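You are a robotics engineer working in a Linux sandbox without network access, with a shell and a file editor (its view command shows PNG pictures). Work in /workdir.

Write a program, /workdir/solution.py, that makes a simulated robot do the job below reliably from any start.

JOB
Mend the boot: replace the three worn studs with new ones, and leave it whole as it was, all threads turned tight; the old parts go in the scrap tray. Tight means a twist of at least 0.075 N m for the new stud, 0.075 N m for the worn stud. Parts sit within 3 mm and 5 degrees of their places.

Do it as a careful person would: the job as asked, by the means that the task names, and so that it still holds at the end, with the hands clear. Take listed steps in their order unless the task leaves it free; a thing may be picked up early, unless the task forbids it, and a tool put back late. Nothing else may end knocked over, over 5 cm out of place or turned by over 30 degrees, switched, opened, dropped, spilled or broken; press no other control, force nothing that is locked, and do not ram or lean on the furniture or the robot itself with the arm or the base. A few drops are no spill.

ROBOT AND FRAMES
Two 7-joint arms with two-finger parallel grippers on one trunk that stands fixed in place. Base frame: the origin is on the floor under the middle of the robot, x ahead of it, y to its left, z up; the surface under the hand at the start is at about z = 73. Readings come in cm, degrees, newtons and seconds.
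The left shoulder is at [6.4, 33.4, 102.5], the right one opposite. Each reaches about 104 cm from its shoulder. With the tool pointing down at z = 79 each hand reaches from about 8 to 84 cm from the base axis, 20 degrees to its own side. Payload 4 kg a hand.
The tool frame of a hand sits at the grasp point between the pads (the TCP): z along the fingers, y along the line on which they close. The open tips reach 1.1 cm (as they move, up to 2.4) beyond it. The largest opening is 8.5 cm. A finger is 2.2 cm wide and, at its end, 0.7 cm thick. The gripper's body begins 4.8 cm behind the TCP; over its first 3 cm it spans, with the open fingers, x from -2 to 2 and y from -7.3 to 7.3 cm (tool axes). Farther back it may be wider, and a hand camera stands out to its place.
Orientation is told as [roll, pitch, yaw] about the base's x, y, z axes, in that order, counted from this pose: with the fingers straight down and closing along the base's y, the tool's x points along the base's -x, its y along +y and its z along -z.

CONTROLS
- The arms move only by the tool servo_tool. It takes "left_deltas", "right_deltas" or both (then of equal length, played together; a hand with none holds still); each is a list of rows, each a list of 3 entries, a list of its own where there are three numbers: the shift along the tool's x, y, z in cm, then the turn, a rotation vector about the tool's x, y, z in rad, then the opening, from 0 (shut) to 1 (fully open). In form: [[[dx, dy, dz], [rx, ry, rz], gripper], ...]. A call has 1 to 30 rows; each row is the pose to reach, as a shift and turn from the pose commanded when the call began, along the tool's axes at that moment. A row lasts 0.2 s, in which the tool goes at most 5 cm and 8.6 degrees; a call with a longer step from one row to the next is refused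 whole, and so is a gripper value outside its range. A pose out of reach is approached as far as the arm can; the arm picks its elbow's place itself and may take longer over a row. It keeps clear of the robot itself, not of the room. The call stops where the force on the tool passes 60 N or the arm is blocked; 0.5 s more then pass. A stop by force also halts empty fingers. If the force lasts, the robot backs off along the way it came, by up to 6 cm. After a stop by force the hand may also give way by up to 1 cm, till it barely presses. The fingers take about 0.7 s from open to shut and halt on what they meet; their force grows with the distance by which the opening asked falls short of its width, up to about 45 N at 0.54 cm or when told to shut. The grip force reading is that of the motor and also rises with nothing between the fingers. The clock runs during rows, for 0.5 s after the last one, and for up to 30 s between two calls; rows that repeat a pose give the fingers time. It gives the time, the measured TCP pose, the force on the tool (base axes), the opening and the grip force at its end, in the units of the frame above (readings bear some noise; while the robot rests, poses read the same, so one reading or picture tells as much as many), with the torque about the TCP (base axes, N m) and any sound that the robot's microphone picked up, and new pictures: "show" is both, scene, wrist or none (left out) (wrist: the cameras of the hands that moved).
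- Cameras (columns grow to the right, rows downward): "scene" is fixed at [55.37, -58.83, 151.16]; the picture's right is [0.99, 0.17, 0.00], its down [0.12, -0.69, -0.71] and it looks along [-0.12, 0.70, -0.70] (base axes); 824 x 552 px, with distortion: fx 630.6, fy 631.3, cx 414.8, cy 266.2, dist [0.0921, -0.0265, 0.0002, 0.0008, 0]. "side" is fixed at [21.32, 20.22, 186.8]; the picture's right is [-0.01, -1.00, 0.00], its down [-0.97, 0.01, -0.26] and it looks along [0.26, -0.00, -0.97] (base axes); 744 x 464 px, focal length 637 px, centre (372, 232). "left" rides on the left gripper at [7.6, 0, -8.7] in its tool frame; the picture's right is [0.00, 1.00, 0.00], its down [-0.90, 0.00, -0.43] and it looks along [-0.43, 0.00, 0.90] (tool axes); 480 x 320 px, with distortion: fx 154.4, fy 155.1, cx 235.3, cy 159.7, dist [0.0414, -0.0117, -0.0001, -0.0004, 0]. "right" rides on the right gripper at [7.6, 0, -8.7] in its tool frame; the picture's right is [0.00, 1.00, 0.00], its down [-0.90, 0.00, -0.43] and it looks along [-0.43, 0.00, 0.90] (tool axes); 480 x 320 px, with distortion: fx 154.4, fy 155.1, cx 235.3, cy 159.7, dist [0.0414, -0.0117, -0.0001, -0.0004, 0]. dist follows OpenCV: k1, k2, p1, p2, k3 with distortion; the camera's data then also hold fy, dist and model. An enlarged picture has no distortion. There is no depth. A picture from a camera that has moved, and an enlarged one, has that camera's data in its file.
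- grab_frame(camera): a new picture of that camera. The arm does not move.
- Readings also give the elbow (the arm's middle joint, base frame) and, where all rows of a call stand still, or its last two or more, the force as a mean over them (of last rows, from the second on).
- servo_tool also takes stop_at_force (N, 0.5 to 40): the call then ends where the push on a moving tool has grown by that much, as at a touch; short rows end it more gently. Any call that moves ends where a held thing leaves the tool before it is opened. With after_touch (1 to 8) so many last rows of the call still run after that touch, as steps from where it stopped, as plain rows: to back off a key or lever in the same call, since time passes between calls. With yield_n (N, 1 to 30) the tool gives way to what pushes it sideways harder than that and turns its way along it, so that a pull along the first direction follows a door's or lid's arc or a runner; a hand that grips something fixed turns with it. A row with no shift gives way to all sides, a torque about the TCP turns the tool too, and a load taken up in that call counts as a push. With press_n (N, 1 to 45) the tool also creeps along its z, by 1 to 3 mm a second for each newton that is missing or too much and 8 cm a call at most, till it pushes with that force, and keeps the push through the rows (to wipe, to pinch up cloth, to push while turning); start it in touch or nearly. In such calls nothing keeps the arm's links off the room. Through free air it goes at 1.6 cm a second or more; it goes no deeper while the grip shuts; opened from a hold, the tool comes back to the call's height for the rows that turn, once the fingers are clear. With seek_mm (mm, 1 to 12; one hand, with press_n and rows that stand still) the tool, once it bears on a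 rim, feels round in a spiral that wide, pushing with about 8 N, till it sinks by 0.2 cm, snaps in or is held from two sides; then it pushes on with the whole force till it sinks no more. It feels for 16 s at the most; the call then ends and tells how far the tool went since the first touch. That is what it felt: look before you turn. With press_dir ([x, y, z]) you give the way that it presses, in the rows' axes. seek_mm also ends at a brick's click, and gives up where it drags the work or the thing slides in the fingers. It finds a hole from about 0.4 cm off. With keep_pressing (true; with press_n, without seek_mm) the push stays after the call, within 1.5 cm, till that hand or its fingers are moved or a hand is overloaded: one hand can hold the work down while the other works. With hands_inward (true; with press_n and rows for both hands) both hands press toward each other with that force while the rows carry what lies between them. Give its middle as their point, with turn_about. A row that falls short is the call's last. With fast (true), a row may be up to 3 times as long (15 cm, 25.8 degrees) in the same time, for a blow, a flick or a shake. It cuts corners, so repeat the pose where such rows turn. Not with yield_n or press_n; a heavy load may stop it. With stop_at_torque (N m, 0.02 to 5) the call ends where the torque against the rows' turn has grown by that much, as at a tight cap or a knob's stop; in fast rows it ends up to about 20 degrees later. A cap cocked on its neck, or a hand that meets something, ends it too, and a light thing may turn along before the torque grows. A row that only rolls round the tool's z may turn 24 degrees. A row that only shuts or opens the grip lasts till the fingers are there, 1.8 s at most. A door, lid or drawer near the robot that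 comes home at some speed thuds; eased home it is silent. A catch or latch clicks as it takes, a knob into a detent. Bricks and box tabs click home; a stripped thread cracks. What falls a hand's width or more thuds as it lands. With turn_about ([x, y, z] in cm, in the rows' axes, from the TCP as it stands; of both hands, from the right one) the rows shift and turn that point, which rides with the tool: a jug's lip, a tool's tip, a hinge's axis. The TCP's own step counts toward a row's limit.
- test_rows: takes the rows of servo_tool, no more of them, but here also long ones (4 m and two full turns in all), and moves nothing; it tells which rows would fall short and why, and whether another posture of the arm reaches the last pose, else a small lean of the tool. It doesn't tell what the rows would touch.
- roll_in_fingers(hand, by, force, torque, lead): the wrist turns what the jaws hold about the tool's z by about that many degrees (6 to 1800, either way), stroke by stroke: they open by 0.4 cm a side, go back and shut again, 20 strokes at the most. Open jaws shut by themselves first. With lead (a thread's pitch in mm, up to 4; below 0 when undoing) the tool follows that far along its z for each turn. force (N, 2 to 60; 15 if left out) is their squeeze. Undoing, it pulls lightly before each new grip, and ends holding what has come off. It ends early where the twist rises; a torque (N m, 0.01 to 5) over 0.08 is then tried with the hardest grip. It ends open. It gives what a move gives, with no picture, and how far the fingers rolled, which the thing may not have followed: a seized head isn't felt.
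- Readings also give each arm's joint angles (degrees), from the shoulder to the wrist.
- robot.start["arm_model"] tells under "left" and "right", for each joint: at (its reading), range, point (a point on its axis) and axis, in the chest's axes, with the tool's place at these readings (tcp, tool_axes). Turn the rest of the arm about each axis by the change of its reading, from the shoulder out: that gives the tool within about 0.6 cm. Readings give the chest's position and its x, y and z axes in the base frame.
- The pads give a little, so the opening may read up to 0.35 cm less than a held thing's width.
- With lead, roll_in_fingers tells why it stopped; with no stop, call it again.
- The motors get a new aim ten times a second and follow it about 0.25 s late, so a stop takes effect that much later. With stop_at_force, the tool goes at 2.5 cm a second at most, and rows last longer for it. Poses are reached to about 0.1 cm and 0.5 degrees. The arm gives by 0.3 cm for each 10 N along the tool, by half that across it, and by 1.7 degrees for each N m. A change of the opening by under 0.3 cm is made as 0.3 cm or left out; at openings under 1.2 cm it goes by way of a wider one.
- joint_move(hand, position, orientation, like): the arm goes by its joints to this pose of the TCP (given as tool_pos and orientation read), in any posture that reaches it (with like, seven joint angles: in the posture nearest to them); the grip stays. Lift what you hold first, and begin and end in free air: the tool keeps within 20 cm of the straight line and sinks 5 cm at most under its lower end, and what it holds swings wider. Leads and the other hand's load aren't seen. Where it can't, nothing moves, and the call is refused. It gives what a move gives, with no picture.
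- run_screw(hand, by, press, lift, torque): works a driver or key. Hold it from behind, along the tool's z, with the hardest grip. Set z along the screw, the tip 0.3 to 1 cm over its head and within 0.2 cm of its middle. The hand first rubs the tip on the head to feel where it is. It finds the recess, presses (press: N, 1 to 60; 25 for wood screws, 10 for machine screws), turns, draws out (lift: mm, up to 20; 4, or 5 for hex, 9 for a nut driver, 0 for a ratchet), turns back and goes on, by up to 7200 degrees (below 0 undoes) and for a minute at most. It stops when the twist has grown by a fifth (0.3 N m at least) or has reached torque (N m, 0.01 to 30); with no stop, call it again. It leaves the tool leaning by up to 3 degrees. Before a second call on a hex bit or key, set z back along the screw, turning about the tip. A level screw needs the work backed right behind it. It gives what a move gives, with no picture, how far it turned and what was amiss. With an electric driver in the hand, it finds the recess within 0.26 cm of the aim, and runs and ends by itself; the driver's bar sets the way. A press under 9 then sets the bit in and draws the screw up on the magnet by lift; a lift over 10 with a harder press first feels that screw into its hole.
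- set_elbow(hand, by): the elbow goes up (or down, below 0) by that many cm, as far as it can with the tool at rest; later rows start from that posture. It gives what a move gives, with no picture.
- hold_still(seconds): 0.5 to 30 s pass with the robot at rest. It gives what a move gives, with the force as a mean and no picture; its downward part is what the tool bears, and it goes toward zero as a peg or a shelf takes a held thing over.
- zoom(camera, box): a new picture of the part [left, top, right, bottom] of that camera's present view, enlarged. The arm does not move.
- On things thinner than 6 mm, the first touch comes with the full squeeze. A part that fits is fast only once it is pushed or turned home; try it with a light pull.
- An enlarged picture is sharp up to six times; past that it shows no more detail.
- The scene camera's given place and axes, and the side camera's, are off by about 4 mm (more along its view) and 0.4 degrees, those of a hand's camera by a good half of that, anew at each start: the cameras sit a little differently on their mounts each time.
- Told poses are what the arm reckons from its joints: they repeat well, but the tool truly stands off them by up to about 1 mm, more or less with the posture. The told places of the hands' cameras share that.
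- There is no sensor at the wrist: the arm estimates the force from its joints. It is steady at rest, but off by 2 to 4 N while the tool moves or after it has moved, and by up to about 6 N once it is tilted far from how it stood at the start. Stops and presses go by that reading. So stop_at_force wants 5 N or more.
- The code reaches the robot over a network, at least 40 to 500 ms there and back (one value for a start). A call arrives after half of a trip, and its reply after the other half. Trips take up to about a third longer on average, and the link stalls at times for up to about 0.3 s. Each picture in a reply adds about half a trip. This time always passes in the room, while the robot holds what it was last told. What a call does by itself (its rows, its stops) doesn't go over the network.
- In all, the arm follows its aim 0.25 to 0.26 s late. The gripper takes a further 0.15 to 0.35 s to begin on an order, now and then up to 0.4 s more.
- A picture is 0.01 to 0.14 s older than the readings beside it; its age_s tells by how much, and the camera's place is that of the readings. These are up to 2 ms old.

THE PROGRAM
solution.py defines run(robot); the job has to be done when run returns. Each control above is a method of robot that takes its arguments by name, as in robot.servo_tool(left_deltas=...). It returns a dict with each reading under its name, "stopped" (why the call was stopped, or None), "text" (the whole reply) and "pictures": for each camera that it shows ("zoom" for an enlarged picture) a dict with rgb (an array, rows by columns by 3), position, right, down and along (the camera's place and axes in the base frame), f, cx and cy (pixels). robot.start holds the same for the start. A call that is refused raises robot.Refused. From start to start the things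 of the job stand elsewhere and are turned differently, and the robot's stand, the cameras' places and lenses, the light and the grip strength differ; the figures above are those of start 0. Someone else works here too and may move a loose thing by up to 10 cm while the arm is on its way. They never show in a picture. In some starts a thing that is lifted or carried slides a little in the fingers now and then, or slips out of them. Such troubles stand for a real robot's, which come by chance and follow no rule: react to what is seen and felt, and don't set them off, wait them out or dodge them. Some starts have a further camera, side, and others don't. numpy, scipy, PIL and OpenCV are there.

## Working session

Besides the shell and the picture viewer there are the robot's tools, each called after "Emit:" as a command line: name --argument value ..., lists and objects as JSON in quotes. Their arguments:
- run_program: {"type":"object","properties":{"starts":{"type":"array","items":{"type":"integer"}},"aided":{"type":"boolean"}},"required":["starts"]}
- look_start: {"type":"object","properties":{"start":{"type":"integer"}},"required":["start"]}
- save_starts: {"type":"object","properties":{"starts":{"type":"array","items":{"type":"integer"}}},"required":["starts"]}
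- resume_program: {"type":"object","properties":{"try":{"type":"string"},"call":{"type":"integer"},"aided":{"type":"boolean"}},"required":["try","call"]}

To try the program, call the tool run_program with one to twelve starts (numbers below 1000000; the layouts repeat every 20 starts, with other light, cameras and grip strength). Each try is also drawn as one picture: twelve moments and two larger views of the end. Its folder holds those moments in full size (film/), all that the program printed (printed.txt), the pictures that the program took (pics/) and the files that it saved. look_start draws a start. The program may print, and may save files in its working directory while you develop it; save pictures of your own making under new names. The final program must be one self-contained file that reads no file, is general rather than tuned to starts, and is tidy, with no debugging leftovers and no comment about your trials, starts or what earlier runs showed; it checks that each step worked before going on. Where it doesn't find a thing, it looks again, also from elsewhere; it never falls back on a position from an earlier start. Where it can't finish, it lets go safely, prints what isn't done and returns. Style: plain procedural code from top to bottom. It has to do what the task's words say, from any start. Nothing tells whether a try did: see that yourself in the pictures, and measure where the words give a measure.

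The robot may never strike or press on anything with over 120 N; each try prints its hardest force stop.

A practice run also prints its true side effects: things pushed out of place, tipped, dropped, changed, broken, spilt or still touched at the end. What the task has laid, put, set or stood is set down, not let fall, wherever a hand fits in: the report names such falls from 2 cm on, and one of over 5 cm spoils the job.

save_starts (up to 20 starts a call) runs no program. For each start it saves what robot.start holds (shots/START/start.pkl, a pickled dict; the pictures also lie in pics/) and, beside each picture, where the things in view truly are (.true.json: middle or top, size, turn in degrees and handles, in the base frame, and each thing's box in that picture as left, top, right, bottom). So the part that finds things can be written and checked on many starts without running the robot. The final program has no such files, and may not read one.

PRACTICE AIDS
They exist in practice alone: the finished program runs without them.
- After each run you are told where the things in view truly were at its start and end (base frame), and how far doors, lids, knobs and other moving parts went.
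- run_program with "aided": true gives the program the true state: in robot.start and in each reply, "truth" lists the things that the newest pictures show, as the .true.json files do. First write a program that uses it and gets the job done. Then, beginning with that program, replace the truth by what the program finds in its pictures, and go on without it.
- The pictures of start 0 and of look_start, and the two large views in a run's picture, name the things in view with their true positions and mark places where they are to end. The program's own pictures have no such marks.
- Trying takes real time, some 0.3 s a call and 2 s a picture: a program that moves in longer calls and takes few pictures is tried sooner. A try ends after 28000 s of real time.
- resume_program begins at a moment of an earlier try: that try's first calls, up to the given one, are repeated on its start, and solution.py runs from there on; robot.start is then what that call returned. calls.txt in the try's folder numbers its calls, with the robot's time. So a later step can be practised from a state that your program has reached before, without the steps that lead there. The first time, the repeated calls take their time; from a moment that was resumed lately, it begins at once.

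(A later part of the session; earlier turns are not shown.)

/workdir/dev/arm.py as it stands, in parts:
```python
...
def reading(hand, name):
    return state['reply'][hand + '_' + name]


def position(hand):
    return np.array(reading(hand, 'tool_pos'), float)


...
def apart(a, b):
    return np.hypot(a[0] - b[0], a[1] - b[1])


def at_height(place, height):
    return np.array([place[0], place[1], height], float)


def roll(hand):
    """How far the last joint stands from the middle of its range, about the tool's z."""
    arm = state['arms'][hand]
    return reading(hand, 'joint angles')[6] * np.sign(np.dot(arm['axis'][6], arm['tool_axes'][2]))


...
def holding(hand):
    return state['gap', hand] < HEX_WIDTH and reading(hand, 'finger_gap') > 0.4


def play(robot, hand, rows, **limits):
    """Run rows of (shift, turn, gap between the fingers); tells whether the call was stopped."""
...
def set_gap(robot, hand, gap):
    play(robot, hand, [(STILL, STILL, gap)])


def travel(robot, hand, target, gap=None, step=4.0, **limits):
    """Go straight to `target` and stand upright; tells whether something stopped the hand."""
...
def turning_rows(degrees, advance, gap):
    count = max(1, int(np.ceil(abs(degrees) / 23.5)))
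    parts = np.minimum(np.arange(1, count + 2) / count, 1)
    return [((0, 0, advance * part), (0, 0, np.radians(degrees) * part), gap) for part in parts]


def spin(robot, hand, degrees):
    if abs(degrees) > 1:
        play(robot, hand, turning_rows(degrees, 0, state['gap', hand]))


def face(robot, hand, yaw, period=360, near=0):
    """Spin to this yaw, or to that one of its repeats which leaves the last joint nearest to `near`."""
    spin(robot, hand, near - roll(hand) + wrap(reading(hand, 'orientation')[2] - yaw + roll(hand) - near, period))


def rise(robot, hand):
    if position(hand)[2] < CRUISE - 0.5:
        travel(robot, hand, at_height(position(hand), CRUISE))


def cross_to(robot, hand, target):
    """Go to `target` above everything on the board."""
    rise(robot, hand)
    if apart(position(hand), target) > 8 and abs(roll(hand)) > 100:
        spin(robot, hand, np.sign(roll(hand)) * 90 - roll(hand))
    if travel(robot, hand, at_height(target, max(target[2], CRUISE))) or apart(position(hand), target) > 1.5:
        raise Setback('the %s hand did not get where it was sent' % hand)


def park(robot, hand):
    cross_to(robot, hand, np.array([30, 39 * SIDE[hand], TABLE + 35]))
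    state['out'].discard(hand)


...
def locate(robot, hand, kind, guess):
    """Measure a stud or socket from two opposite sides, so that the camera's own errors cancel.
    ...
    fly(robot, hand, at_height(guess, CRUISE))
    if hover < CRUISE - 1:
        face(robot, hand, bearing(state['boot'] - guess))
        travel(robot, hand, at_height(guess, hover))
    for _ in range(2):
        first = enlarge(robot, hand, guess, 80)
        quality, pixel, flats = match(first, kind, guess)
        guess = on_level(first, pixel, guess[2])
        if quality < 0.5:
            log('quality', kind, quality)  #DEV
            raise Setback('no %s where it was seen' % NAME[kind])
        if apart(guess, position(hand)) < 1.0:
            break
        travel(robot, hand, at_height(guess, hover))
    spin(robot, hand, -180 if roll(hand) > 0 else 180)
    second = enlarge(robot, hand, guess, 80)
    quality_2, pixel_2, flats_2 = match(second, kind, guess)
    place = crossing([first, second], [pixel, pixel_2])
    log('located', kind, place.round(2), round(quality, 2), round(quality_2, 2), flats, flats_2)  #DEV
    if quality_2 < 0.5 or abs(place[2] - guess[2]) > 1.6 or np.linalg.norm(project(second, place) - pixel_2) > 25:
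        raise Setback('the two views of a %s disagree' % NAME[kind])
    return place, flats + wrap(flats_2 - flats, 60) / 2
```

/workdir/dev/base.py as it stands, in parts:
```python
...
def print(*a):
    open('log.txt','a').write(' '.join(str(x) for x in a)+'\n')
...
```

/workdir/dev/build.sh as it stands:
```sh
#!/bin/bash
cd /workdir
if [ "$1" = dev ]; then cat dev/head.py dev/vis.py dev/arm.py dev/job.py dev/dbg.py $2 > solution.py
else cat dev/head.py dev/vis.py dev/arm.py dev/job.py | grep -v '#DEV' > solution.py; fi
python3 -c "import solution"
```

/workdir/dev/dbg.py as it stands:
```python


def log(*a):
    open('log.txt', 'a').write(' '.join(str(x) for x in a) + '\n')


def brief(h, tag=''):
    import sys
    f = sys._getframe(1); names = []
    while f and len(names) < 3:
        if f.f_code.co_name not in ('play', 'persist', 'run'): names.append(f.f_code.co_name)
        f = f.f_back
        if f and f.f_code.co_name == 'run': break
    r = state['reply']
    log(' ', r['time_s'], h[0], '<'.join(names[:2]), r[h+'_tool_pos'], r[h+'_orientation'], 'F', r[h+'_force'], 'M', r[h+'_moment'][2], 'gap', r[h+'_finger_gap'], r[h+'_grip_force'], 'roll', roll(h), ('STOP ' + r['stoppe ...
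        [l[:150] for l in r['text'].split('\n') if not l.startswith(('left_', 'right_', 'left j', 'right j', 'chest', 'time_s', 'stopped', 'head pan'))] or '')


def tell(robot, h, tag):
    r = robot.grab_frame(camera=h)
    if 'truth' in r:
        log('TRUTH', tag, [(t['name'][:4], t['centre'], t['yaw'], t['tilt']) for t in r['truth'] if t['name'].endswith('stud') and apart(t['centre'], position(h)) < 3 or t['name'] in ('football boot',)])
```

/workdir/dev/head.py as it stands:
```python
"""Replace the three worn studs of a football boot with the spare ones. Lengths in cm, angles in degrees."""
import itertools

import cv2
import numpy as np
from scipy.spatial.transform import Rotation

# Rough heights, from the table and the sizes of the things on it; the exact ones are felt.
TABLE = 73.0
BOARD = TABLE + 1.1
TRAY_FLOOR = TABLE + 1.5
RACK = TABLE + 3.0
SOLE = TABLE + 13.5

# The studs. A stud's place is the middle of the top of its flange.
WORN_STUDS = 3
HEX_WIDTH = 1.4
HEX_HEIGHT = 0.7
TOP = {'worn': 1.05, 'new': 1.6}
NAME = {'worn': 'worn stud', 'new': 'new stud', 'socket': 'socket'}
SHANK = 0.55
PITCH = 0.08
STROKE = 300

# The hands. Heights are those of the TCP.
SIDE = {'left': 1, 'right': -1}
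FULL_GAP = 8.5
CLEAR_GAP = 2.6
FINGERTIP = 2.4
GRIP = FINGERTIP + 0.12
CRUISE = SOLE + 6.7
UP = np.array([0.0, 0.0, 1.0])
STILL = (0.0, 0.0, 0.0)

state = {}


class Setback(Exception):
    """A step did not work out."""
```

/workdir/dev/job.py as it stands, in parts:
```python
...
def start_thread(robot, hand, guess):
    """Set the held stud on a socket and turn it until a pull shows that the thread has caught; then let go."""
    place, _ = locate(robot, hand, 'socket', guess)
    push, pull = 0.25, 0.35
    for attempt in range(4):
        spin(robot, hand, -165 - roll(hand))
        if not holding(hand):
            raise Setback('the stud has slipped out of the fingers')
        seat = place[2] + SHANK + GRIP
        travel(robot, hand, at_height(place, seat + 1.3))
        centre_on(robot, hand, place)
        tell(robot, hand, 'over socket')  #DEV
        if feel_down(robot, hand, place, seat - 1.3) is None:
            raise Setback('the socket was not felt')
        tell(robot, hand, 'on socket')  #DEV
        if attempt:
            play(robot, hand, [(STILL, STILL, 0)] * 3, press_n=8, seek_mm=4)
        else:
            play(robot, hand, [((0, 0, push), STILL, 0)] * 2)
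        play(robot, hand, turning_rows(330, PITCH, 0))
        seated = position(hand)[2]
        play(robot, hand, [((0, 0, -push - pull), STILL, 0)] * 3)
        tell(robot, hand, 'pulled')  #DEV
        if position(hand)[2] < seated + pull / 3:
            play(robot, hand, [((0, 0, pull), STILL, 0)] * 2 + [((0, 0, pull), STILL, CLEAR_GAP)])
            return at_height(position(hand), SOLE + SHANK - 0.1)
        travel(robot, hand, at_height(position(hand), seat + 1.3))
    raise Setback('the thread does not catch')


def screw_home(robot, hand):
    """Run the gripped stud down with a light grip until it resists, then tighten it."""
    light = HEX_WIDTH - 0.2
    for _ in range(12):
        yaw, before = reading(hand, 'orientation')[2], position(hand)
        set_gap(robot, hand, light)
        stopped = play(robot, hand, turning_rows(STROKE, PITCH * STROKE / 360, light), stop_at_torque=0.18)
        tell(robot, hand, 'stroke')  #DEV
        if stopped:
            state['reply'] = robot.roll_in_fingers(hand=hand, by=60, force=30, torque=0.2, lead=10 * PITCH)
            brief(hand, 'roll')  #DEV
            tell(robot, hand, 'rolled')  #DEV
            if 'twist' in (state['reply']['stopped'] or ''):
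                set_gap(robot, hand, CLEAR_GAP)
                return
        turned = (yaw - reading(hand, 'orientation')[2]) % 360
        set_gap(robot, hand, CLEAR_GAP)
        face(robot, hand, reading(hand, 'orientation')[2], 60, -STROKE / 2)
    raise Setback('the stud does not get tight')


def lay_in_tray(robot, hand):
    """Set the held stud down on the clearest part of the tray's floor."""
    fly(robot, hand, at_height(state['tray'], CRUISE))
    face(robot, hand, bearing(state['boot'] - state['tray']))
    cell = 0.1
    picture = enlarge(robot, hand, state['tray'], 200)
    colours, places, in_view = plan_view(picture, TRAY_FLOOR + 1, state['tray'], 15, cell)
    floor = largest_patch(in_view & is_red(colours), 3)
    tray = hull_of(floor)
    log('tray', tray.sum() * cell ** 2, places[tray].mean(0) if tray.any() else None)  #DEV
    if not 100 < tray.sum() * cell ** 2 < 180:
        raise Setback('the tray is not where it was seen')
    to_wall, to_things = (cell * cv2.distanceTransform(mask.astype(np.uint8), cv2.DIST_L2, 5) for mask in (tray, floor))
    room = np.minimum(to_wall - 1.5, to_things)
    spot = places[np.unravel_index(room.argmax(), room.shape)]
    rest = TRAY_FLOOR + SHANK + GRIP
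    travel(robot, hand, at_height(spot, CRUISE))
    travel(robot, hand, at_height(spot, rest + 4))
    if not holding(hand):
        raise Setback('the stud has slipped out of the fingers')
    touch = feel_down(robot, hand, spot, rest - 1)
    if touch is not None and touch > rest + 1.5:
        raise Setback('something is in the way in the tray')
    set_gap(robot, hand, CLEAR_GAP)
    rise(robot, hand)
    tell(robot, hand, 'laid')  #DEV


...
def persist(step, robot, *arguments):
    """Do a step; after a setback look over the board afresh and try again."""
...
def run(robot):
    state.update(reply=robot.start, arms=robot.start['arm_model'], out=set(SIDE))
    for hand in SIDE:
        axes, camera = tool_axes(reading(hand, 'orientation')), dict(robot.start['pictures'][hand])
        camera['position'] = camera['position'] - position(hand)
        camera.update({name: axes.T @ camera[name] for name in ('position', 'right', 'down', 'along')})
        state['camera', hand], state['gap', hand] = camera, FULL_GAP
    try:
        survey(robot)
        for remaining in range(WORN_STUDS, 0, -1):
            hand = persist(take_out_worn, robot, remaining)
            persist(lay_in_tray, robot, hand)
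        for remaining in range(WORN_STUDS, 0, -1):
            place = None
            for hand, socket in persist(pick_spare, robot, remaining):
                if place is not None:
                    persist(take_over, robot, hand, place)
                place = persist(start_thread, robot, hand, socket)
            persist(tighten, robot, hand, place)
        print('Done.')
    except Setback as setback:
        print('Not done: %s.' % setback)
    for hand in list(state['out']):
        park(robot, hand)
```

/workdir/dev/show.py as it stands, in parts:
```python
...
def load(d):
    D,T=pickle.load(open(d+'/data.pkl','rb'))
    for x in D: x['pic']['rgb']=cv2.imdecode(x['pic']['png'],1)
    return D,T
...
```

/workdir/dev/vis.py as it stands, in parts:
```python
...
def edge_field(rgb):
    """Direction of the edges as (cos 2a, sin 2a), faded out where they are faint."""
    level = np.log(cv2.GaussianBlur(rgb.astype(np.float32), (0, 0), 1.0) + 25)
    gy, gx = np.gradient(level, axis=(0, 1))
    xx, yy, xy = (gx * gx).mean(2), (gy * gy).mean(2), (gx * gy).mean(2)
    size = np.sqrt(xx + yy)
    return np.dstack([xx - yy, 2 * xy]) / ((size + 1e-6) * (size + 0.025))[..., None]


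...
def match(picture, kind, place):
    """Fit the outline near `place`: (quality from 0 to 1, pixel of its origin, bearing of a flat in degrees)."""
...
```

```bash
cd /workdir; python3 - <<'E'
import pickle,numpy as np
np.set_printoptions(precision=2,suppress=True)
s=pickle.load(open('shots/8/start.pkl','rb'))
for h in ('left','right'):
    a=s['arm_model'][h]
    print(h,{k:(np.array(v) if k!='x' else v) for k,v in a.items()})
print(s['chest position'])
E
ls runs/009_start8; sed -n 225,262p runs/009_start8/log.txt | cut -c1-130; tail -12 runs/009_start8/calls.txt | cut -c1-200
```

```text
left {'at': array([ -3.14,  14.98, -35.95,  79.77,   8.73,  88.03, 147.89]), 'range': array([[-175.,  175.],
       [-126.,  126.],
       [-175.,  175.],
       [   2.,  145.],
       [-175.,  175.],
       [-117.,  117.],
       [-175.,  175.]]), 'point': array([[  6.  ,  33.  , -12.84],
       [  5.97,  33.54,   0.  ],
       [ 11.37,  34.47,  20.32],
       [ 16.46,  34.23,  40.74],
       [ 33.76,  22.61,  40.12],
       [ 42.71,  16.95,  39.76],
       [ 42.7 ,  16.94,  23.01]]), 'axis': array([[ 0.  ,  0.  , -1.  ],
       [-0.05,  1.  ,  0.  ],
       [ 0.26,  0.01,  0.97],
       [ 0.52,  0.84, -0.15],
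       [ 0.85, -0.53, -0.03],
       [ 0.53,  0.85, -0.  ],
       [ 0.  , -0.  , -1.  ]]), 'slides': array([False, False, False, False, False, False, False]), 'tcp': array([42.7 , 16.93,  8.81]), 'tool_axes': array([[-1.,  0.,  0.],
       [ 0.,  1., -0.],
       [ 0., -0., -1.]])}
right {'at': array([ -5.58,  18.78, -41.98,  86.7 ,  12.52,  79.4 , 142.58]), 'range': array([[-175.,  175.],
       [-126.,  126.],
       [-175.,  175.],
       [   2.,  145.],
       [-175.,  175.],
       [-117.,  117.],
       [-175.,  175.]]), 'point': array([[  6.  , -33.  , -12.84],
       [  5.95, -33.54,   0.  ],
       [ 12.63, -34.83,  19.92],
       [ 19.01, -34.98,  39.97],
       [ 34.97, -22.07,  36.27],
       [ 43.25, -15.76,  34.32],
       [ 43.2 , -15.72,  17.57]]), 'axis': array([[ 0.  ,  0.  ,  1.  ],
       [ 0.1 ,  1.  ,  0.  ],
       [-0.32,  0.03, -0.95],
       [-0.56,  0.8 ,  0.22],
       [-0.78, -0.59,  0.18],
       [-0.6 ,  0.8 ,  0.  ],
       [ 0.  , -0.  ,  1.  ]]), 'slides': array([False, False, False, False, False, False, False]), 'tcp': array([ 43.18, -15.7 ,   3.37]), 'tool_axes': array([[-1.,  0.,  0.],
       [ 0.,  1.,  0.],
       [-0.,  0., -1.]])}
[0.02, -0.01, 102.49]
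calls.txt
film
film.png
log.txt
pics
printed.txt
solution.py
  632.3 l set_gap<screw_home [59.65, 14.13, 89.19] [-0.1, -0.1, -40.0] F [0.4, 1.4, 0.0] M -0.02 gap 2.65 0.1 roll 159.6  
  637.7 l spin<face [59.63, 14.14, 89.22] [0.3, 0.1, -100.2] F [-0.2, 0.9, 0.3] M -0.09 gap 2.65 0.0 roll -64.6  
  639.5 l set_gap<screw_home [59.68, 14.14, 89.28] [-0.1, 0.1, -100.3] F [-0.3, 0.5, 1.3] M -0.09 gap 1.4 19.5 roll -64.8  
  644.2 l screw_home<tighten [59.62, 14.37, 89.25] [-0.1, -0.4, 127.5] F [-0.3, 1.6, 0.7] M 0.01 gap 1.4 19.4 roll 25.4 STOP stopp
TRUTH stroke [('new ', [59.7, 14.3, 87.3], -172.0, 0), ('foot', [61.8, 3.9, 80.3], -90.0, 0)]
  651.3 l screw_home<tighten [59.75, 14.41, 89.24] [0.1, -0.5, 67.9] F [0.0, 0.5, 0.4] M 0.08 gap 2.19 0.0 roll 77.6  ['fingers ro
TRUTH rolled [('new ', [59.7, 14.3, 87.2], 128.0, 0), ('foot', [61.8, 3.9, 80.3], -90.0, 0)]
  653.7 l set_gap<screw_home [59.75, 14.4, 89.25] [0.1, -0.5, 67.9] F [0.1, 0.5, 0.4] M 0.07 gap 2.59 0.0 roll 77.6  
  658.3 l spin<face [59.72, 14.39, 89.22] [0.2, 0.1, -52.1] F [-0.3, 2.0, 0.9] M 0.06 gap 2.59 0.1 roll -112.2  
  660.0 l set_gap<screw_home [59.69, 14.33, 89.25] [-0.1, 0.2, -52.2] F [-2.0, 0.5, -0.5] M 0.07 gap 1.4 18.8 roll -112.1  
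  665.4 l screw_home<tighten [59.68, 14.29, 89.23] [0.2, 0.2, 7.4] F [-5.9, -1.2, 0.1] M -0.05 gap 1.43 18.7 roll 118.8  
TRUTH stroke [('new ', [59.7, 14.3, 87.2], -172.0, 0), ('foot', [61.8, 3.9, 80.3], -90.0, 0)]
  668.4 l set_gap<screw_home [59.7, 14.3, 89.23] [0.2, 0.2, 7.1] F [-0.3, 1.6, 1.5] M -0.05 gap 2.65 0.0 roll 119.2  
  672.9 l spin<face [59.71, 14.37, 89.16] [-0.3, 0.3, -112.4] F [-0.6, 2.2, 0.4] M 0.01 gap 2.65 0.0 roll -53.8  
  674.5 l set_gap<screw_home [59.76, 14.38, 89.17] [-0.3, 0.3, -112.5] F [-1.4, 0.7, 0.2] M 0.0 gap 1.43 19.0 roll -53.8  
  681.5 l screw_home<tighten [59.67, 14.38, 89.16] [0.0, 0.5, -52.4] F [-4.2, -1.1, 1.5] M -0.04 gap 1.4 18.6 roll 172.3  
TRUTH stroke [('new ', [59.7, 14.3, 87.1], -112.0, 0), ('foot', [61.8, 3.9, 80.3], -90.0, 0)]
  684.5 l set_gap<screw_home [59.69, 14.4, 89.17] [0.0, 0.3, -52.7] F [1.4, 0.5, 1.0] M -0.12 gap 2.65 0.1 roll 172.6  
  690.0 l spin<face [59.73, 14.37, 89.13] [-0.2, 0.1, -112.1] F [-1.1, 0.3, 0.1] M 0.02 gap 2.65 0.1 roll -55.4  
  691.9 l set_gap<screw_home [59.76, 14.37, 89.15] [-0.2, 0.1, -112.2] F [-0.7, 0.2, 0.5] M 0.03 gap 1.43 18.6 roll -55.3  
  694.8 l screw_home<tighten [59.69, 14.32, 89.14] [-0.1, -0.5, 120.2] F [0.8, 1.5, 1.0] M 0.02 gap 1.49 17.3 roll 33.6 STOP stopp
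TRUTH stroke [('new ', [59.7, 14.3, 87.1], 126.0, 0), ('foot', [61.8, 3.9, 80.3], -90.0, 0)]
  707.4 l screw_home<tighten [59.7, 14.32, 89.13] [0.1, -0.7, 120.5] F [0.7, 1.2, 0.3] M -0.01 gap 2.24 0.0 roll 33.4 STOP the twi
TRUTH rolled [('new ', [59.7, 14.3, 87.1], 126.0, 0), ('foot', [61.8, 3.9, 80.3], -90.0, 0)]
  709.7 l set_gap<screw_home [59.7, 14.32, 89.13] [0.1, -0.7, 120.5] F [0.7, 1.5, 0.4] M -0.01 gap 2.65 0.0 roll 33.4  
  711.2 l travel<rise [59.7, 14.27, 93.21] [0.1, -0.1, 120.5] F [0.6, 2.1, -0.3] M -0.14 gap 2.65 0.1 roll 34.1  
  713.3 l travel<cross_to [53.74, 3.33, 99.01] [0.0, 0.0, 120.5] F [0.5, 2.2, 0.6] M -0.05 gap 2.65 0.0 roll 21.9  
  715.1 l spin<face [53.79, 3.33, 99.02] [0.2, 0.2, -179.7] F [-0.5, 1.0, 1.2] M -0.1 gap 2.65 0.0 roll -18.6  
spots socket [([59.1, -5.1], 0.99), ([64.4, 1.4], 0.84), ([64.3, 16.1], 0.15), ([59.6, -9.6], 0.12), ([48.8, 4.6], 0.11)]
  719.2 l travel<cross_to [30.17, 39.14, 108.06] [0.0, 0.1, -179.9] F [-0.6, 0.1, 1.3] M 0.02 gap 2.65 0.0 roll -0.5  
  720.6 r spin<cross_to [29.93, -38.99, 108.04] [0.1, 0.0, 106.0] F [-0.8, 0.3, -0.3] M 0.2 gap 2.59 0.1 roll 95.0  
  723.7 r travel<cross_to [53.33, -19.58, 98.94] [0.2, 0.1, 106.0] F [-0.5, 0.9, -0.4] M 0.0 gap 2.59 0.1 roll 117.0  
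  725.9 r spin<face [53.36, -19.57, 98.99] [0.2, -0.1, -179.8] F [-0.6, -0.4, 0.3] M 0.11 gap 2.59 0.0 roll 58.8  
spots spare [([60.2, -21.4], 0.4), ([60.2, -15.9], 0.4)]
plan [ 60.17999573 -21.42999878  76.        ] [('right', array([64.36288115,  1.37184236, 86.5       ]))]
  728.3 r travel<cross_to [60.09, -21.51, 93.13] [-0.3, 0.1, -179.9] F [-1.6, -1.6, -0.6] M 0.06 gap 2.59 0.1 roll 51.7  
  730.0 r set_gap<take_hold [60.08, -21.53, 93.16] [-0.3, 0.2, -179.9] F [-1.6, -1.6, -0.6] M 0.06 gap 0.0 26.3 roll 51.7  
  731.3 r travel<cross_to [60.22, -21.42, 93.25] [0.2, -0.4, -180.0] F [-1.4, -0.8, -0.6] M 0.18 gap 0.0 26.5 roll 51.2  
280 755.6 s servo_tool
281 756.9 s servo_tool
282 758.2 s servo_tool
283 759.9 s servo_tool
284 760.4 s grab_frame
285 762.6 s servo_tool
286 764.5 s servo_tool
287 766.3 s servo_tool
288 768.2 s servo_tool
289 769.6 s servo_tool
290 770.7 s servo_tool
291 774.2 s servo_tool
```

```bash
cd /workdir; cat dev/show.py; cat dev/t1.py; cat runs/009_start26/pics/074_zoom.json; ls runs; nproc; free -g | head -2
```

```text
import pickle,cv2,numpy as np,glob,sys
def load(d):
    D,T=pickle.load(open(d+'/data.pkl','rb'))
    for x in D: x['pic']['rgb']=cv2.imdecode(x['pic']['png'],1)
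    return D,T
def grid(ims,cols,out):
    H=max(i.shape[0] for i in ims);W=max(i.shape[1] for i in ims)
    ims=[cv2.copyMakeBorder(i,0,H-i.shape[0],0,W-i.shape[1],0) for i in ims]
    while len(ims)%cols: ims.append(np.zeros_like(ims[0]))
    cv2.imwrite(out,np.vstack([np.hstack(ims[i:i+cols]) for i in range(0,len(ims),cols)])[...,::-1])
import sys,time; sys.path.insert(0,'dev')
from show import *
exec(open('dev/head.py').read()); exec(open('dev/vis.py').read())
np.set_printoptions(precision=2,suppress=True)
rng=np.random.default_rng(0)
for d in sorted(glob.glob('runs/008*')):
    D,T=load(d); o=d[-7:]
    for tag in('worn','new','spare'):
        xs=[x for x in D if x['tag']==tag]; P=xs[0]['P'].copy(); P[2]=75.95 if tag=='spare' else 86.55
        kind='worn' if tag=='worn' else 'new'
        g=P+np.r_[rng.uniform(-1,1,2),0]
        t=time.time(); f=[match(x['pic'],kind,g) for x in xs]; t=time.time()-t
        other=match(xs[0]['pic'],'new' if kind=='worn' else 'worn',g)[0]; sock=match(xs[0]['pic'],'socket',g)[0]
        o+=f" | {crossing([x['pic'] for x in xs],[a[1] for a in f])-P} q{min(a[0] for a in f):.2f} o{other:.2f} s{sock:.2f} {[a[2] for a in f]}"
    print(o,round(t,1))
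    boot=np.array([t['centre'] for t in T if t['name']=='football boot'][0])
    L=read_layout([x for x in D if x['tag']=='wide'][0]['pic'])
    o=f"    boot {L['boot'][:2]-boot[:2]} tray {L['tray'][:2]-boot[:2]-[-.5,26]}" if 'boot' in L and 'tray' in L else str(list(L))
    for tag,kind,z in(('over','worn',87.1),('rack','new',76.5)):
        x=[x for x in D if x['tag']==tag][0]
        sp=read_spots(x['pic'],kind,z,x['P'])
        tr=np.array([t['centre'] for t in T if t['name']==kind+' stud'])
        o+=' '+kind+str([(round(float(c),2),round(float(np.hypot(*(tr-p)[:,:2].T).min()),1)) for p,c in sp[:5]])
    print(o)
d=pickle.load(open('shots/6/start.pkl','rb'))['pictures']['scene']
for px in((712,0),(668,552)): print([on_level(d,px,z) for z in(110,130,150)])
{"position": [51.89, -8.41, 101.94], "right": [-0.0006, -1.0, 0.0035], "down": [-0.9038, 0.002, 0.4279], "along": [-0.4279, -0.0029, -0.9038], "f": 928.2, "cx": 235.7, "cy": 148.9, "age_s": 0.113}002_start0
003_start0
004_start0
005_start0
005_start9
006_start0
007_start0
008_start1
008_start10
008_start11
008_start2
008_start3
008_start4
008_start5
008_start6
008_start7
008_start8
009_start11
009_start26
009_start3
009_start8
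2
               total        used        free      shared  buff/cache   available
Mem:               3           0           3           0           0           3
```

```bash
cd /workdir; cat > dev/pics.py <<'E'
import glob,json,cv2,numpy as np
def rd(f):
    p={k:(np.array(v,float) if isinstance(v,list) else v) for k,v in json.load(open(f[:-4]+'.json')).items()}
    p['rgb']=cv2.imread(f)[...,::-1].copy(); return p
E
cat > dev/t2.py <<'E'
import sys,time; sys.path.insert(0,'dev')
from show import *
from pics import *
exec(open('dev/head.py').read()); src=open('dev/vis.py').read()
np.set_printoptions(precision=2,suppress=True,linewidth=200)
items=[]
for d in sorted(glob.glob('runs/008*')):
    D,T=load(d)
    for x in D:
        if x['tag'] in('worn','new','spare'):
            P=x['P'].copy(); P[2]=75.95 if x['tag']=='spare' else 86.55
            items.append((x['pic'],'worn' if x['tag']=='worn' else 'new',P))
for n in(74,83,92,101): items.append((rd('runs/009_start26/pics/%03d_zoom.png'%n),'worn',np.array([44.5,-8.2,86.55])))
for c in (.025,.012,.006):
    exec(src.replace('size + 0.025','size + %g'%c))
    q=[];f=[];w=[]
    for p,k,P in items[::2]+items[-2:]:
        q.append((k,match(p,k,P)[0]))
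        side=np.r_[p['right'][:2],0]
        f.append(max(match(p,k,P+side*s)[0] for s in(-4,4)))
    print(c,'worn',np.sort([v for k,v in q if k=='worn']),'new',np.sort([v for k,v in q if k=='new'])[:6],'off',np.sort(f)[-8:])
E
python3 dev/t2.py
```

```text
0.025 worn [0.48 0.48 0.49 0.5  0.65 0.65 0.65 0.65 0.69 0.7  0.72 0.73 0.74 0.75] new [0.63 0.67 0.68 0.68 0.69 0.7 ] off [0.26 0.29 0.3  0.3  0.3  0.31 0.31 0.34]
0.012 worn [0.58 0.58 0.6  0.61 0.76 0.76 0.76 0.77 0.79 0.81 0.83 0.83 0.84 0.85] new [0.71 0.75 0.76 0.76 0.77 0.78] off [0.3  0.33 0.35 0.36 0.36 0.36 0.36 0.4 ]
0.006 worn [0.66 0.66 0.68 0.69 0.83 0.83 0.83 0.85 0.86 0.88 0.89 0.89 0.9  0.9 ] new [0.77 0.8  0.81 0.82 0.82 0.82] off [0.33 0.35 0.4  0.4  0.41 0.41 0.41 0.44]
```

```bash
cd /workdir; sed -i 's/size + 0.025/size + 0.008/' dev/vis.py; python3 dev/t1.py | grep -v boot | cut -c1-200 | head -10; ls shots/0 shots/0/pics; python3 - <<'E'
import json,glob
zs=set()
for s in range(20):
    for f in glob.glob(f'/workdir/shots/{s}/pics/*.true.json'):
        T=json.load(open(f)); T=T if isinstance(T,list) else list(T.values())[0]
        for t in T:
            zs.add((t['name'],t['centre'][2] if 'centre' in t else None,t.get('yaw') if 'stud' in t['name'] else None))
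print(sorted(zs,key=str))
E
```

```text
_start1 | [-0.11 -0.   -0.24] q0.87 o0.79 s0.38 [0, 0] | [-0.12 -0.04 -0.25] q0.79 o0.79 s0.54 [4, 2] | [-0.02  0.1   0.1 ] q0.84 o0.83 s0.53 [0, 0] 0.6
start10 | [ 0.04 -0.04 -0.26] q0.88 o0.81 s0.33 [0, 0] | [ 0.01 -0.05 -0.33] q0.81 o0.83 s0.52 [0, 2] | [-0.01 -0.01 -0.34] q0.82 o0.83 s0.49 [58, 2] 0.5
start11 | [ 0.07 -0.11  0.02] q0.86 o0.75 s0.32 [0, 0] | [ 0.09 -0.11 -0.02] q0.81 o0.82 s0.38 [0, 0] | [-0.06  0.03 -0.07] q0.85 o0.80 s0.51 [0, 58] 0.5
_start2 | [-0.11 -0.13  0.18] q0.83 o0.72 s0.32 [0, 0] | [-0.12 -0.12  0.13] q0.73 o0.75 s0.58 [0, 0] | [-0.02  0.07 -0.62] q0.81 o0.83 s0.50 [0, 58] 0.5
_start3 | [ 0.03  0.11 -0.68] q0.82 o0.81 s0.35 [0, 0] | [-0.03  0.14 -0.68] q0.78 o0.77 s0.52 [58, 0] | [ 0.01 -0.05  0.05] q0.79 o0.82 s0.49 [0, 58] 0.7
_start4 | [0.06 0.11 0.59] q0.81 o0.73 s0.33 [0, 0] | [0.08 0.12 0.56] q0.82 o0.81 s0.45 [0, 58] | [ 0.02 -0.09  0.25] q0.83 o0.84 s0.53 [58, 58] 0.5
_start5 | [-0.05 -0.1  -0.63] q0.88 o0.81 s0.33 [0, 0] | [-0.02 -0.08 -0.63] q0.80 o0.82 s0.51 [0, 0] | [ 0.01  0.05 -0.19] q0.81 o0.80 s0.50 [0, 0] 0.5
_start6 | [-0.11 -0.07  0.23] q0.81 o0.77 s0.33 [0, 0] | [-0.1  -0.07  0.28] q0.78 o0.77 s0.53 [0, 0] | [-0.02  0.04 -0.02] q0.82 o0.81 s0.51 [58, 56] 0.7
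_start7 | [ 0.18 -0.03  0.25] q0.81 o0.78 s0.32 [0, 0] | [0.19 0.01 0.18] q0.88 o0.83 s0.51 [2, 0] | [ 0.05 -0.14  0.32] q0.83 o0.82 s0.52 [2, 2] 0.7
_start8 | [-0.12 -0.16  0.06] q0.87 o0.81 s0.32 [0, 0] | [-0.1  -0.17  0.14] q0.85 o0.85 s0.50 [0, 0] | [-0.08 -0.    0.15] q0.81 o0.80 s0.52 [0, 0] 0.7
shots/0:
pics
start.pkl

shots/0/pics:
000_left.json
000_left.png
000_left.true.json
000_right.json
000_right.png
000_right.true.json
000_scene.json
000_scene.png
000_scene.true.json
000_side.json
000_side.png
000_side.true.jsonTraceback (most recent call last):
  File "<stdin>", line 6, in <module>
TypeError: 'float' object is not iterable
```

```bash
cd /workdir; python3 - <<'E'
import json,glob
T=json.load(open('shots/0/pics/000_scene.true.json')); print(str(T)[:700])
zs=set()
for s in range(20):
    for f in glob.glob(f'/workdir/shots/{s}/pics/*.true.json'):
        T=json.load(open(f)); T=[v for v in T.values() if isinstance(v,list) and v and isinstance(v[0],dict)]
        for t in (T[0] if T else []):
            zs.add((t['name'],t['centre'][2] if 'centre' in t else None,t.get('yaw') if 'stud' in t['name'] else None))
print(sorted(zs,key=str))
E
```

```text
{'time_s': 0.0, 'things': [{'name': 'new stud', 'centre': [50.3, -10.9, 76.5], 'size': [1.8, 1.8, 2.2], 'yaw': -90.0, 'tilt': 0, 'foot_top_z': [75.4, 77.6], 'box': [428, 398, 441, 414]}, {'name': 'new stud', 'centre': [53.9, 19.5, 87.1], 'size': [1.8, 1.8, 2.2], 'yaw': -90.0, 'tilt': 0, 'foot_top_z': [86.0, 88.2], 'box': [480, 202, 492, 215]}, {'name': 'new stud', 'centre': [48.8, 6.3, 87.1], 'size': [1.8, 1.8, 2.2], 'yaw': -90.0, 'tilt': 0, 'foot_top_z': [86.0, 88.2], 'box': [437, 255, 449, 270]}, {'name': 'new stud', 'centre': [50.3, -16.4, 76.5], 'size': [1.8, 1.8, 2.2], 'yaw': -90.0, 'tilt': 0, 'foot_top_z':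 [75.4, 77.6], 'box': [421, 434, 435, 450]}, {'name': 'new stud', 'centre': [50.3
[('boot stud leaflet', 86.3, -104.0), ('boot stud leaflet', 86.3, -74.0), ('boot stud leaflet', 86.3, -89.0), ('boot studs job board', 74.4, -90.0), ('duster', 74.7, None), ('football boot', 80.3, None), ('new stud', 76.5, -90.0), ('new stud', 87.1, -90.0), ('scrap tray', 75.5, None), ('scrap', None, None), ('worn stud', 86.8, -90.0)]
```

View /workdir/runs/009_start3/film.png

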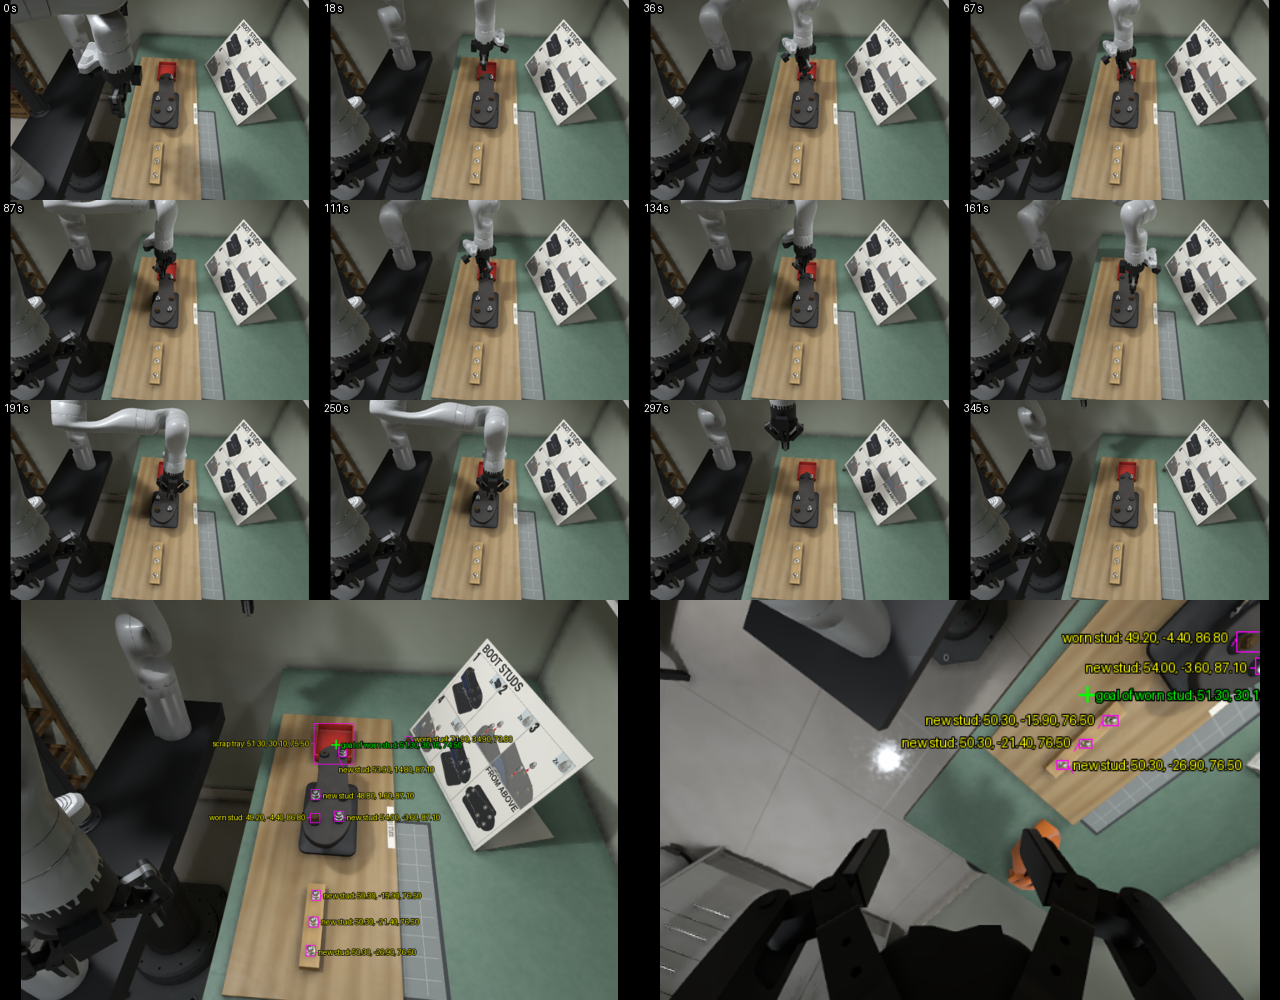

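```bash
cd /workdir
python3 - <<'E'
import re
a=open('dev/arm.py').read()
old=a[a.index('def cross_to'):a.index('def park')]
new='''def unwind(robot, hand):
    """High above the board, bring the arm back to a posture far from the ends of its joints."""
    target = np.array([45, 28 * SIDE[hand], TABLE + 36])
    travel(robot, hand, at_height(position(hand), target[2]))
    travel(robot, hand, target)
    state['reply'] = robot.joint_move(hand=hand, position=target.tolist(), orientation=[0, 0, 180], like=EASY_POSTURE)
    brief(hand, 'unwind')  #DEV


def cross_to(robot, hand, target):
    """Go to `target` above everything on the board."""
    rise(robot, hand)
    for again in (False, True):
        if again or np.abs(reading(hand, 'joint angles')[:5:2]).max() > 130:
            unwind(robot, hand)
        if apart(position(hand), target) > 8 and abs(roll(hand)) > 100:
            spin(robot, hand, np.sign(roll(hand)) * 90 - roll(hand))
        if not travel(robot, hand, at_height(target, max(target[2], CRUISE))) and apart(position(hand), target) < 1.5:
            return
    raise Setback('the %s hand did not get where it was sent' % hand)


'''
a=a.replace(old,new).replace("quality < 0.5:","quality < 0.52:").replace("quality_2 < 0.5 ","quality_2 < 0.52 ")
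open('dev/arm.py','w').write(a)
h=open('dev/head.py').read()
h=h.replace("UP = np","EASY_POSTURE = [0, 25, 0, 80, 0, 80, 0]\nUP = np")
open('dev/head.py','w').write(h)
d=open('dev/dbg.py').read()
d=d.replace("'roll', roll(h),","'J', [int(v) for v in r[h+'_joint angles']],")
open('dev/dbg.py','w').write(d)
j=open('dev/job.py').read()
old=j[j.index('def screw_home'):j.index('def lay_in_tray')]
new='''def screw_home(robot, hand):
    """Run the gripped stud down by long strokes, and tighten it by short ones that feel the twist rise."""
    for _ in range(4):
        resists = play(robot, hand, turning_rows(STROKE, PITCH * STROKE / 360, 0), stop_at_torque=0.3)
        resists = resists or reading(hand, 'finger_gap') > HEX_WIDTH + 0.12
        tell(robot, hand, 'stroke')  #DEV
        set_gap(robot, hand, CLEAR_GAP)
        face(robot, hand, reading(hand, 'orientation')[2], 60, -STROKE / 2)
        if resists:
            break
        set_gap(robot, hand, 0)
    for _ in range(5):
        state['reply'] = robot.roll_in_fingers(hand=hand, by=900, force=25, torque=0.2, lead=10 * PITCH)
        brief(hand, 'roll')  #DEV
        tell(robot, hand, 'rolled')  #DEV
        log([k for k in state['reply'] if not k.startswith(('left', 'right'))])  #DEV
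        if 'twist' in (state['reply']['stopped'] or '') and state['reply'].get('fingers rolled', 0) < 20:
            set_gap(robot, hand, CLEAR_GAP)
            return
    raise Setback('the stud does not get tight')


'''
j=j.replace(old,new)
j=j.replace('''    """Set the held stud down on the clearest part of the tray's floor."""
''','''    """Set the held stud down on the clearest part of the tray's floor."""
    if not holding(hand): return lost(robot)  #DEV
''')
j=j.replace('''    place, _ = locate(robot, hand, 'socket', guess)
''','''    if not holding(hand): return lost(robot)  #DEV
    place, _ = locate(robot, hand, 'socket', guess)
''')
j=j.replace('''                place = persist(start_thread, robot, hand, socket)
''','''                place = persist(start_thread, robot, hand, socket)
                if place is None: break  #DEV
            if place is None: continue  #DEV
''')
open('dev/job.py','w').write(j)
open('dev/dbg.py','a').write('''

def lost(robot):
    r = robot.grab_frame(camera='scene')
    log('LOST', [(t['name'][:4], t['centre'], t['yaw'], t['tilt']) for t in r.get('truth', []) if t['name'].endswith('stud')])
''')
E
dev/build.sh dev && echo ok
```

```text
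ok
```

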